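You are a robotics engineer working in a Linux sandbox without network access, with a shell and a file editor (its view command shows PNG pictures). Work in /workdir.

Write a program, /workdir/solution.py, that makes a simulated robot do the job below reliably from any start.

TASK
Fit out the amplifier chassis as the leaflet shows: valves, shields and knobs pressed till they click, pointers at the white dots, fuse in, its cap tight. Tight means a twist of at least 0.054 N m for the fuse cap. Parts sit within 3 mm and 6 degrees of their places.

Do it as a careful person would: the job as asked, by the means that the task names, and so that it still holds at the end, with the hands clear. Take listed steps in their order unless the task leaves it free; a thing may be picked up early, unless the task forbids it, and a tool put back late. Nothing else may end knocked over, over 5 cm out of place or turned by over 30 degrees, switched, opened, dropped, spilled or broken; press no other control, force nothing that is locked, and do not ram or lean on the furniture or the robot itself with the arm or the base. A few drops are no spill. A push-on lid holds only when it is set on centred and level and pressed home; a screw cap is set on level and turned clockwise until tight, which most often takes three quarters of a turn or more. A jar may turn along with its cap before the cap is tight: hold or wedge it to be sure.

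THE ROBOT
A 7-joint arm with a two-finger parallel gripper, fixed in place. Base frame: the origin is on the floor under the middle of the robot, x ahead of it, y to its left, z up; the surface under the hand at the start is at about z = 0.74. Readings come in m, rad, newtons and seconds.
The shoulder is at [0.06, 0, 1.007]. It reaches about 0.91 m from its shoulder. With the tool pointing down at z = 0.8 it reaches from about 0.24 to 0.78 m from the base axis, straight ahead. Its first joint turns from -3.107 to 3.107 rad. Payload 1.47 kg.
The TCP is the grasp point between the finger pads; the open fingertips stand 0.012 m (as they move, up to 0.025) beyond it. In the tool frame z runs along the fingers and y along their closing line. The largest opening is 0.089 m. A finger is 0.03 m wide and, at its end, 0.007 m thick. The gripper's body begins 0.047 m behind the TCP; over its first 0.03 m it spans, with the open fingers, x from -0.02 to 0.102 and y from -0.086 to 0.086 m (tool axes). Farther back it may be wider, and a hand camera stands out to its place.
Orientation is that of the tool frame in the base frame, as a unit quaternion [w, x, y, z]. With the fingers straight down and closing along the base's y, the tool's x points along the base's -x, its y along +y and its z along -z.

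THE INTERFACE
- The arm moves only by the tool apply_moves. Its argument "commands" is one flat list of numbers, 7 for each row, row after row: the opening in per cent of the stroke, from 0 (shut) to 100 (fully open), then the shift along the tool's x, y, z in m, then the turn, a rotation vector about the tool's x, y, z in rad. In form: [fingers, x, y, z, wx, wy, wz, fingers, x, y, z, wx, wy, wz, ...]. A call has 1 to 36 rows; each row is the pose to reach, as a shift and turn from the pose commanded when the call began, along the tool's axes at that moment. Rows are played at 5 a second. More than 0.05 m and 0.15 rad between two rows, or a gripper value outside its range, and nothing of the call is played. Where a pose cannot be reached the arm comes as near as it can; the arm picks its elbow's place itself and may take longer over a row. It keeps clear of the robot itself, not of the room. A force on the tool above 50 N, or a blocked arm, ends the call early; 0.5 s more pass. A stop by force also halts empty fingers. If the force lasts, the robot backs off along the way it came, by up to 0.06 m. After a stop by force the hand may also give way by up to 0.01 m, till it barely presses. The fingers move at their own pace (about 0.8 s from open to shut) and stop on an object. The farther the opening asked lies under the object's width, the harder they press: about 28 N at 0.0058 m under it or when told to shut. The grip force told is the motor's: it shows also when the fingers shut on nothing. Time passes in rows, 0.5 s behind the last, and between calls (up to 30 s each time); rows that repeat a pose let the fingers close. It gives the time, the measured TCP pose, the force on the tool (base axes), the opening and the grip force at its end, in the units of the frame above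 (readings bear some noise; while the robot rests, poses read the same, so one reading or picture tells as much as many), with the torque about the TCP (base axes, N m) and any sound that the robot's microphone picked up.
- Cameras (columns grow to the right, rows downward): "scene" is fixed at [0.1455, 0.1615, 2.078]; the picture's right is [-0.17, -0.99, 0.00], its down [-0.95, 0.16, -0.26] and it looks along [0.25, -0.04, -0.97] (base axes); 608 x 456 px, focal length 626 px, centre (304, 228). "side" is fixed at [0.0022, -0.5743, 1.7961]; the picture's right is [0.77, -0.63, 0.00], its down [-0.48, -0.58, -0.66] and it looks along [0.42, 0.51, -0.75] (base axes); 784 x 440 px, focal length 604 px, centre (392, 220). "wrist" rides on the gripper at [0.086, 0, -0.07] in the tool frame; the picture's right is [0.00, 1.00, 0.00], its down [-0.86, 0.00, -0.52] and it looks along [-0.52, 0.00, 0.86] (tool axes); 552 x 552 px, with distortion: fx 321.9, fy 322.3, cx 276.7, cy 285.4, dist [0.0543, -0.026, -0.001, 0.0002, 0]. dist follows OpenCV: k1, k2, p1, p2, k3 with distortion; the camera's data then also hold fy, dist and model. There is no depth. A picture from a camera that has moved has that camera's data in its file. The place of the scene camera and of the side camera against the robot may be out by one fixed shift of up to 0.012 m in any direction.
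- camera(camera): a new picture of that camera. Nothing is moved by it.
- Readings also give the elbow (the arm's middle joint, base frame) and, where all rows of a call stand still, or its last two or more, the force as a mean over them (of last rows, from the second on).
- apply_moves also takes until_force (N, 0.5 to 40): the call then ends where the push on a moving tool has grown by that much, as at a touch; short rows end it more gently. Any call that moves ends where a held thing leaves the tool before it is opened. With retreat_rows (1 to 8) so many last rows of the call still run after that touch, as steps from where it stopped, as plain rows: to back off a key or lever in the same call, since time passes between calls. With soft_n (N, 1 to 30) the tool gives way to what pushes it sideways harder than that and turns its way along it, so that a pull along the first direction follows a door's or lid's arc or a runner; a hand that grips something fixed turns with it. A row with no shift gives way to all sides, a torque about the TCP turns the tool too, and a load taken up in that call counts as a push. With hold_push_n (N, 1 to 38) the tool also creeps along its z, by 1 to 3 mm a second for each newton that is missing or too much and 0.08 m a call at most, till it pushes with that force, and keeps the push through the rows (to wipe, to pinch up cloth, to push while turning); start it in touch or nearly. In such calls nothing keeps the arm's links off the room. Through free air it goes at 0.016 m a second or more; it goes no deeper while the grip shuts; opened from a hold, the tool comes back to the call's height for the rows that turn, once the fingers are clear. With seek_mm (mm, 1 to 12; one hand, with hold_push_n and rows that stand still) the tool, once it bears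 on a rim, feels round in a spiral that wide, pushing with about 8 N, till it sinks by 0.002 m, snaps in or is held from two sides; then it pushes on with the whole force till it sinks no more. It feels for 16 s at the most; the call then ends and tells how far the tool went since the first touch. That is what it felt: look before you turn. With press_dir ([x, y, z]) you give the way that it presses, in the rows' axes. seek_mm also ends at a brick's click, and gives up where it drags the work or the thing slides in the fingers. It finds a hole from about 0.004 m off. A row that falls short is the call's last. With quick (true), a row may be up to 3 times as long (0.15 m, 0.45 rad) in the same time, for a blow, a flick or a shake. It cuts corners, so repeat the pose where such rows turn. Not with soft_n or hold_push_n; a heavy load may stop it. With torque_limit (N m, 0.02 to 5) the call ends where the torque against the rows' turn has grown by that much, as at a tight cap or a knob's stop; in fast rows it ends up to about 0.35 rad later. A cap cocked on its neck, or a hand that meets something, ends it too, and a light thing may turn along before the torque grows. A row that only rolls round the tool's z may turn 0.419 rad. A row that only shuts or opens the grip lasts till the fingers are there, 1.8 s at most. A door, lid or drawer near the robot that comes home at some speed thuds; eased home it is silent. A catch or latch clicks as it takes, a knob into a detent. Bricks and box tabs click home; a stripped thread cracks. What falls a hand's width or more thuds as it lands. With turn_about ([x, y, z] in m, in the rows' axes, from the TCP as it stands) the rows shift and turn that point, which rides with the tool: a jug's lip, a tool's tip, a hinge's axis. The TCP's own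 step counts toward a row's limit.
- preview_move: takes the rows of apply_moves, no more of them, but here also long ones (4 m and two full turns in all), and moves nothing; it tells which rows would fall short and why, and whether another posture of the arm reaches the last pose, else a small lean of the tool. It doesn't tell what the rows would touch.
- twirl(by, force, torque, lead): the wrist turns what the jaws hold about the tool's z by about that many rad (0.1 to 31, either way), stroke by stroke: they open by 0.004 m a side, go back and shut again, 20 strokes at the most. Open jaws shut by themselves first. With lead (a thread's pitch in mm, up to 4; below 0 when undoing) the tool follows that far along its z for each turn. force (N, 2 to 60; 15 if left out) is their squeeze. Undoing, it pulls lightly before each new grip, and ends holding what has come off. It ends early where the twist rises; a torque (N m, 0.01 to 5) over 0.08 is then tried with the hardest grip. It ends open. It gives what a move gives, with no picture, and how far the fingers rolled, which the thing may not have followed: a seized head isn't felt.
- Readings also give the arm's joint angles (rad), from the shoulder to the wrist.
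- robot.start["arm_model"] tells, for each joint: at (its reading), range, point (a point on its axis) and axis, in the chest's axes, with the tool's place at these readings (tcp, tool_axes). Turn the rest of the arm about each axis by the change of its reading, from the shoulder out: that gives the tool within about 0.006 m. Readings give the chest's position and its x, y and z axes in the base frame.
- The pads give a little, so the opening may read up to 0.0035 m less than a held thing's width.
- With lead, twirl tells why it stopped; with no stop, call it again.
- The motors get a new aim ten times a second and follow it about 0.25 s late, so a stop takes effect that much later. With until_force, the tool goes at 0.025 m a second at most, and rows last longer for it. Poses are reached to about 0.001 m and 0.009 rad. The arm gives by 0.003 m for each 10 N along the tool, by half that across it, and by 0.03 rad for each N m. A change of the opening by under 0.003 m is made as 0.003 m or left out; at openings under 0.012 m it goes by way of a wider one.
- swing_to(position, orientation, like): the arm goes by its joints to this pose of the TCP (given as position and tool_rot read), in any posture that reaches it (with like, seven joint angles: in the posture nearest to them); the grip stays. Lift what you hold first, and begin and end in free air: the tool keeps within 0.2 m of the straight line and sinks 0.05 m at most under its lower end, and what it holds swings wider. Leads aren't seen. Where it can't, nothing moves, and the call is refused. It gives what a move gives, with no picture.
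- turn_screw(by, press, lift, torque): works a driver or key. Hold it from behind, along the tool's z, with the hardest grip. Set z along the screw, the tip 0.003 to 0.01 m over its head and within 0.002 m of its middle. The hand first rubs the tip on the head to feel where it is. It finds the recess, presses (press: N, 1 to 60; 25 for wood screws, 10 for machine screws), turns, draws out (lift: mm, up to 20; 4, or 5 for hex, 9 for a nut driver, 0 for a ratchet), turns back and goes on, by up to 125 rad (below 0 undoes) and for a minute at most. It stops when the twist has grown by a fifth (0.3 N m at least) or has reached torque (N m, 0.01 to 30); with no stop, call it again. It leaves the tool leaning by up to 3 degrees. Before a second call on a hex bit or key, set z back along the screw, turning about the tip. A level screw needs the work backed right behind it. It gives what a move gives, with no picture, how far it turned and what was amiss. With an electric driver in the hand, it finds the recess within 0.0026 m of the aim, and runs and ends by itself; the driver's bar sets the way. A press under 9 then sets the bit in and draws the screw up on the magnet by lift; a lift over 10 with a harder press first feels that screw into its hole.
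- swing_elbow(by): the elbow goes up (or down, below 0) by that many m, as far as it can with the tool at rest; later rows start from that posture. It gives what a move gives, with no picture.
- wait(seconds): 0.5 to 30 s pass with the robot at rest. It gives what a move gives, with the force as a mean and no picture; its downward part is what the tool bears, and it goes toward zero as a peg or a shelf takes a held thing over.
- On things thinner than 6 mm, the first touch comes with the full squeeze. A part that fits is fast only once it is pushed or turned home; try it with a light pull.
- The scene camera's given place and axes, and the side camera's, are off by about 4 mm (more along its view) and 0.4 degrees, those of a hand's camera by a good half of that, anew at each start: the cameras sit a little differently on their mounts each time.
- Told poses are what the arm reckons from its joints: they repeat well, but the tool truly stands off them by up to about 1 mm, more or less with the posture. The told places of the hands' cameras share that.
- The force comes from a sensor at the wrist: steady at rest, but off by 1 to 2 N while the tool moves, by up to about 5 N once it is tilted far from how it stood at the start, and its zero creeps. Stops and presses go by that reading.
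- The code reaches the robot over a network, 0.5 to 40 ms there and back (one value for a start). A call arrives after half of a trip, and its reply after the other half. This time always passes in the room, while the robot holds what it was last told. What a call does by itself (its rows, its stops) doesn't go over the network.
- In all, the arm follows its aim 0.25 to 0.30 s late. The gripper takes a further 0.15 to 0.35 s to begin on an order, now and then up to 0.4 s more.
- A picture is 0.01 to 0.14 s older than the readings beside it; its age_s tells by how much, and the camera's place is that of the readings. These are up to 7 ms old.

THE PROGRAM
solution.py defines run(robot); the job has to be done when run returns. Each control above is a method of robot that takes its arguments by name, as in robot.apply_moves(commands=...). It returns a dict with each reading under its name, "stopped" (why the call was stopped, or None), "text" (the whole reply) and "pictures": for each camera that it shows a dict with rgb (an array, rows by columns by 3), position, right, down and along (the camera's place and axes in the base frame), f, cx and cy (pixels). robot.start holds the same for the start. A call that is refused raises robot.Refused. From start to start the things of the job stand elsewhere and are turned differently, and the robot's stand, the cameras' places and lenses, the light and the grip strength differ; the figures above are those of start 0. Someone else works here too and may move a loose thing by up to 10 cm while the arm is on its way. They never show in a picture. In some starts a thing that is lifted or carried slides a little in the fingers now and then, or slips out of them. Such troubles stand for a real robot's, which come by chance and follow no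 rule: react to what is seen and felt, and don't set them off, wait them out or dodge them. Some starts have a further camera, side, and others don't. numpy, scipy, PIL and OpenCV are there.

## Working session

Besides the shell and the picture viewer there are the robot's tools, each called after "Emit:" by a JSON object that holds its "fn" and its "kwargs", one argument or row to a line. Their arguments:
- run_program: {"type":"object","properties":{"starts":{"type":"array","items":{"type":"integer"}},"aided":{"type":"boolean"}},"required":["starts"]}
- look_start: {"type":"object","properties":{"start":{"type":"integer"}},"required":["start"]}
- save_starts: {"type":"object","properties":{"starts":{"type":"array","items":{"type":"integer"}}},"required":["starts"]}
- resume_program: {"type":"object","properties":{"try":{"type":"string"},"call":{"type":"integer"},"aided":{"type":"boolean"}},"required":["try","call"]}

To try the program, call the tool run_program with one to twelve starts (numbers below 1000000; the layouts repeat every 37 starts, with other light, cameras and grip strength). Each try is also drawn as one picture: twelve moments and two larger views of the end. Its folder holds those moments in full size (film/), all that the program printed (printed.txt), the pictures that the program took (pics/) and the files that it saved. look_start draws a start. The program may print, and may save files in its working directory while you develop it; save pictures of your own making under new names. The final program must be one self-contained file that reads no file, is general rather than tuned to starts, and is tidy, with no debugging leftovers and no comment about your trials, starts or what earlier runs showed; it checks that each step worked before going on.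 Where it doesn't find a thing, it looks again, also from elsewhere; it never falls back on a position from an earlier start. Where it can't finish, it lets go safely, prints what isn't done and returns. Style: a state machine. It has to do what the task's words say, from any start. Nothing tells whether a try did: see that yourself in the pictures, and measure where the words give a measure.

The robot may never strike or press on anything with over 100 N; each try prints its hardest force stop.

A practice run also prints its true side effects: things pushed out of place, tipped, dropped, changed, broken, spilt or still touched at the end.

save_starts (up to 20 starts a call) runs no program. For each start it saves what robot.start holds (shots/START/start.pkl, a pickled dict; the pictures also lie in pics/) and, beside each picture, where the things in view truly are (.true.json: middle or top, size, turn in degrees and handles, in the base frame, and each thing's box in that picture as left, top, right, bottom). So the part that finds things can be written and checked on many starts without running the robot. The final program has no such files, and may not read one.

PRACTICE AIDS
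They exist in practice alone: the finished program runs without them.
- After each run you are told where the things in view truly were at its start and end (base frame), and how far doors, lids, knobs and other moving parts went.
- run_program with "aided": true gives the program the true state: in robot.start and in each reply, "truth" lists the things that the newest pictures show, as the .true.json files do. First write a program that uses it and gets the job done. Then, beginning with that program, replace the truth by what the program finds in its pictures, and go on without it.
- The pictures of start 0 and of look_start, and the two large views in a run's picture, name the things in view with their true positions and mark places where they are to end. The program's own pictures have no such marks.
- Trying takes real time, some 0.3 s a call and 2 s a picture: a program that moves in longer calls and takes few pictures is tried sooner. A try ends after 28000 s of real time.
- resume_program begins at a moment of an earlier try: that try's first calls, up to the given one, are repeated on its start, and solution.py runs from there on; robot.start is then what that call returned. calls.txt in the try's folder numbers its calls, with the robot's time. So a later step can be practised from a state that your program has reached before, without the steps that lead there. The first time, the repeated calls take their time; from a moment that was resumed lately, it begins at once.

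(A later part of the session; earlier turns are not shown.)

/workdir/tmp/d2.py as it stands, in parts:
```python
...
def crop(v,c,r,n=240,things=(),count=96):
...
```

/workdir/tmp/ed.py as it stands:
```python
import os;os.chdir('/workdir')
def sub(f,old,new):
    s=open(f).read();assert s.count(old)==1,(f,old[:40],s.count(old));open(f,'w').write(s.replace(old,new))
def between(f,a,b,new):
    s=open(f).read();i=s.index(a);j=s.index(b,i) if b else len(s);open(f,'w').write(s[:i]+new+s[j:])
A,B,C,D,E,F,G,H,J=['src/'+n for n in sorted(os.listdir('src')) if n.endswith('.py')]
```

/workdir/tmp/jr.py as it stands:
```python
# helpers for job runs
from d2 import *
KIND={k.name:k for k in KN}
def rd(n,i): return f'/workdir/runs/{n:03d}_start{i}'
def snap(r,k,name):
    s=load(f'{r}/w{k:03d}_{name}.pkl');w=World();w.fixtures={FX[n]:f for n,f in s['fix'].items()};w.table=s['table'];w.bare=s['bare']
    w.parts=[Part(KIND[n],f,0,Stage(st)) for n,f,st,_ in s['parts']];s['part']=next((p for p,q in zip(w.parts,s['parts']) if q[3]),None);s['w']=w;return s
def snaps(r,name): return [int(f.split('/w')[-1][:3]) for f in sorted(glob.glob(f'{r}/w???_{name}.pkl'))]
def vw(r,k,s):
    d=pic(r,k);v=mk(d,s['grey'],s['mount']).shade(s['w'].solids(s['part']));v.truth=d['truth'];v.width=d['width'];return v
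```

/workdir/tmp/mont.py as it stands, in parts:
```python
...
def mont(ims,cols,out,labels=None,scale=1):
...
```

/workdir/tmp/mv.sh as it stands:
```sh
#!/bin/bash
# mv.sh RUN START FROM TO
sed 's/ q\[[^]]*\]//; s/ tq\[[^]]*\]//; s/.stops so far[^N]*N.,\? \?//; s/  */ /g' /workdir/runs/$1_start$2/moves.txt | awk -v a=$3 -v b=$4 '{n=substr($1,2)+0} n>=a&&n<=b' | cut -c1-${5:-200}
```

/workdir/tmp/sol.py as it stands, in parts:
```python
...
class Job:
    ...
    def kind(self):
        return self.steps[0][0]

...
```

```bash
cd /workdir
sed -n '/c173 /,/c404 /p' runs/013_start0/log.txt | grep -v "choose\|recover\|  furn" | cut -c1-150 | head -50; grep "  furn" runs/013_start*/log.txt | sed 's/.*furn//' | tr '\n' ';'; tmp/mv.sh 013 0 189 194; tmp/mv.sh 013 0 320 322 400
```

```text
[324 c173 p51]   settle n2 0.08 moved [-5.78  2.15  0.  ]
[324 c173 p51] PRINT The small valve is not where it was; looking for it.
[324 c173 p51] inspect true-est [ 15.28 -45.04 -25.6 ] tilt 90/1 yaw -155.0/-94.9 (1s)
[343 c183 p55] search  (3s)
[352 c187 p57]   settle n2 1.14 moved [-0.   -0.02  0.  ]
[352 c187 p57] inspect true-est [ 0.85 -0.18  0.31] tilt 90/90 yaw -155.0/-65.3 -> SET_IN lean 30 slant 60 w 21 cost 5.2 (2s)
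[362 c191 p58]   settle n1 1.05 moved [ 0.03 -0.03  0.  ]
[362 c191 p58] last_look true-est [ 0.83 -0.2   0.31] tilt 90/90 yaw -155.0/-65.5 (0s)
[365 c193 p58] PRINT pick: the fingers met something on their way to the small valve
[375 c198 p60]   settle n2 1.14 moved [-0.    0.04  0.  ]
[375 c198 p60] inspect true-est [ 0.84 -0.23  0.31] tilt 90/90 yaw -155.0/-65.4 -> SET_IN lean 30 slant 60 w 21 cost 5.2 (2s)
[384 c203 p61]   settle n1 1.03 moved [0.67 0.15 0.  ]
[384 c203 p61] last_look true-est [ 0.69 -0.19  0.31] tilt 90/90 yaw -155.0/-65.6 (0s)
[387 c205 p61] PRINT pick: the fingers met something on their way to the small valve
[533 c286 p97] survey table 740.0 sma93 bla114 bla113 bro93 shi105 shi102 cre114 fus110 red106 fus84 sma99 sma61 (45s)
[538 c290 p99]   settle n2 0.55 moved [-0.55  0.35  0.  ]
[538 c290 p99] PRINT The small valve is not where it was; looking for it.
[538 c290 p99] inspect true-est [-31.2   90.85 -17.46] tilt 90/0 yaw -155.0/0.0 (1s)
[591 c317 p111] search  (8s)
[598 c321 p113]   settle n2 1.25 moved [0.19 0.04 0.  ]
[598 c321 p113] inspect true-est [ 0.3  -0.01  0.44] tilt 89/90 yaw 61.0/-26.5 -> LAID_OUT lean 15 slant 75 w 21 cost 12.3 (3s)
[602 c322 p113] PRINT pick: a pose was out of reach
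[609 c327 p115]   settle n2 1.22 moved [-0.15  0.08  0.  ]
[609 c327 p115] inspect true-est [ 0.45 -0.09  0.44] tilt 89/90 yaw 61.0/-26.8 -> LAID_OUT lean 15 slant 75 w 21 cost 12.3 (3s)
[621 c332 p116]   settle n1 1.17 moved [ 0.03 -0.3   0.  ]
[621 c332 p116] last_look true-est [ 0.46 -0.    0.44] tilt 89/90 yaw 61.0/-26.7 (0s)
[628 c337 p117] check_hold w 20.8 true-est [ 0.81 -0.2   0.44] tilt 90/90 yaw 62.0/63.2 (0s)
[628 c337 p117] pick  (0s)
[648 c344 p117] set_down true-est [-93.83 479.57  30.44] tilt 90/90 yaw 62.0/37.1 (0s)
[655 c349 p119]   settle n2 1.25 moved [ 0.11 -0.07  0.  ]
[655 c349 p119] inspect true-est [ 0.06  0.64 -0.56] tilt 90/90 yaw 127.0/36.9 -> SET_IN lean 45 slant 45 w 21 cost 4.9 (2s)
[667 c353 p120]   settle n1 1.38 moved [0.89 0.58 0.  ]
[667 c353 p120] last_look true-est [-0.02  0.63 -0.56] tilt 90/90 yaw 127.0/36.9 (0s)
[674 c358 p121] check_hold w 20.8 true-est [-0.38  0.52 -0.19] tilt 90/90 yaw 127.0/73.0 (0s)
[674 c358 p121] pick  (0s)
[685 c363 p122] check_hold w 20.8 true-est [ 0.63 -0.02  0.55] tilt 0/0 yaw -9.0/155.5 (0s)
[685 c363 p122] check_chassis [447.28 117.73 739.59] -94.99 m0.38 (0s)
[692 c367 p122] insert  (0s)
[707 c381 p122] PRINT Done: the small valve at V2.
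[707 c381 p122] press  (0s)
[716 c387 p124]   settle n2 1.15 moved [-0.24  0.18  0.  ]
[716 c387 p124] inspect true-est [ 1.02 -0.3   0.44] tilt 90/90 yaw -155.0/-65.5 -> SET_IN lean 30 slant 60 w 21 cost 5.5 (2s)
[726 c391 p125]   settle n1 1.03 moved [0.74 0.15 0.  ]
[726 c391 p125] last_look true-est [ 0.86 -0.26  0.44] tilt 90/90 yaw -155.0/-65.3 (0s)
[730 c393 p125] PRINT pick: the fingers met something on their way to the small valve
[739 c398 p127]   settle n2 1.13 moved [-0.15 -0.17  0.  ]
[739 c398 p127] inspect true-est [ 1.01 -0.09  0.44] tilt 90/90 yaw -155.0/-65.5 -> SET_IN lean 30 slant 60 w 21 cost 5.5 (2s)
[747 c402 p128]   settle n1 1.06 moved [0.76 0.29 0.  ]
[747 c402 p128] last_look true-est [ 0.85 -0.11  0.44] tilt 90/90 yaw -155.0/-65.5 (0s)
[750 c404 p128] PRINT pick: the fingers met something on their way to the small valve
  cha 0.53/0.44 val 0.83/0.35;  cha 0.64/3.17 val 0.78/2.70;  cha 0.56/0.44 val 0.79/0.35;  cha 0.60/0.67;  cha 0.67/3.42 val 0.82/1.93 fit 0.78/0.54;  cha 0.68/3.42 val 0.93/0.33 fit 0.79/1.34;  cha 0.70/1.33 fit 0.78/3.09;  cha 0.68/3.24 val 0.80/0.34 fit 0.79/1.38;  cha 0.69/2.51 val 0.76/0.58 fit 0.76/1.84;  cha 0.70/2.93 val 0.86/0.22 fit 0.79/1.25;  cha 0.72/0.37 val 0.91/0.28 fit 0.80/0.11;  cha 0.68/3.24 val 0.92/0.32 fit 0.79/1.35;  cha 0.59/0.66;  cha 0.57/0.66;  cha 0.57/2.91 val 0.80/1.73 fit 0.84/0.37;  cha 0.63/0.56;  cha 0.66/2.84 val 0.82/0.29 fit 0.78/2.64;  cha 0.52/0.41;c189 t359.1 p[472.1 123. 929.9] f[ 1.3 -1.4 0.3] w38.8 g0.0 []
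c190 t362.2 p[471.1 122.5 867.5] f[ 1.4 -1.2 0.5] w38.8 g0.1 []
c192 t363.5 p[471.3 122.4 851.9] f[ 1.2 -1.3 0.2] w38.8 g0.1 []
c193 t365.5 p[472. 121.8 831.3] f[ 0.9 -1. 0.2] w39.2 g0.3 ['touch']
c194 t367.6 p[470.9 122.4 931.3] f[ 1.4 -1. 0. ] w88.8 g0.1 []
c320 t598.9 p[200. 51.6 915. ] f[0.4 0. 0.5] w88.8 g0.0 []
c322 t602.8 p[199.9 51.5 914.8] f[ 0.2 -0.1 0.6] w38.8 g0.1 ["out of reach, approached as far as the arm can: row 1 (row 1: the arm would meet the robot's body; short by 0.011 m and 0.0 rad)"]
```

```bash
cd /workdir/tmp && cat > s2.py <<'E'
from jr import *
ims=[]
for n,i,ks in ((13,0,[57,124]),(13,6,[51,58])):
  r=rd(n,i)
  for k in ks:
    s=snap(r,k,'inspect');p=s['part']
    V=[vw(r,j,s) for j in (k-1,k)]
    ims+=[crop(v,p.middle,.06,250,[(p.kind.shape,p.frame)]) for v in V]
mont(ims[:12],4,'a.png')
E
rm -f a.png; python s2.py; sed -n '/c184 /,/c220 /p' ../runs/013_start6/log.txt | cut -c1-150; ./mv.sh 013 6 193 198; grep "^c24[345]" ../runs/013_start6/moves.txt | cut -c1-200
```

```text
[348 c184 p49] PRINT Done: the small valve at V2.
[348 c184 p49] press  (0s)
[348 c184 p49] choose ======== small valve V3 (0s)
[356 c189 p51]   settle n2 0.89 moved [-0.57  0.72  0.  ]
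[356 c189 p51] inspect true-est [-0.84 -0.2  -0.08] tilt 90/90 yaw 162.0/-106.7 -> LAID_OUT lean 0 slant 90 w 21 cost 11.7 (3s)
[366 c193 p52]   settle n1 0.93 moved [-0.66 -0.67  0.  ]
[366 c193 p52] last_look true-est [-0.79  0.06 -0.08] tilt 90/90 yaw 162.0/-106.8 (0s)
[375 c196 p52] PRINT pick: the small valve is not held as it should be
[379 c198 p52] PRINT recover: stopped in row 6: the held thing left the tool; the commanded pose is now the measured one
[379 c198 p52] recover  (0s)
[397 c207 p56]   furn  cha 0.66/2.84 val 0.82/0.29 fit 0.78/2.64
[397 c207 p56] search  (3s)
[397 c207 p56] choose ======== small valve V3 (0s)
[402 c211 p58]   settle n2 1.30 moved [0.18 0.05 0.  ]
[402 c211 p58] inspect true-est [-0.52  0.51 -0.08] tilt 90/90 yaw -145.0/125.5 -> SET_IN lean 30 slant 60 w 21 cost 5.0 (2s)
[414 c215 p59]   settle n1 1.04 moved [0.73 0.57 0.  ]
[414 c215 p59] last_look true-est [-0.53  0.45 -0.08] tilt 90/90 yaw -145.0/125.0 (0s)
[421 c220 p60] check_hold w 21.6 true-est [-1.04  0.23 -0.28] tilt 90/90 yaw -145.0/-142.6 (0s)
c194 t368.2 p[358.6 396.4 847.4] f[-0.2 -0.2 0.9] w38.7 g0.1 []
c195 t369.8 p[358.9 396.7 828.6] f[-0.1 0. 0.9] w38.7 g0.1 []
c196 t375.5 p[361.2 395.3 828.9] f[ 4.3 -0.8 0.1] w26.8 g28.4 []
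c197 t377.7 p[358.6 396. 936. ] f[-0.4 0.2 0.6] w18.7 g16.0 []
c198 t379.3 p[449.4 341.9 936.1] f[-0.5 0.3 0.6] w12.0 g0.1 ['heard: thud', 'stopped in row 6: the held thing left the tool; the commanded pose is now the measured one']
c244 t474.0 p[393.8 466.1 926.2] f[-0.3  0.2  0.8] tq[-0.03, -0.04, 0.01] w0.0 g22.5 q[ 0.83  0.39  0.14  1.66 -0.07  1.11  2.05] []
c245 t478.0 p[-180.5  496.2 1063.7] f[-0.8 -0.3  0.6] tq[0.01, -0.1, 0.0] w0.0 g22.0 q[ 1.64  0.34  0.65  1.41 -0.49  1.54  1.85] []
```

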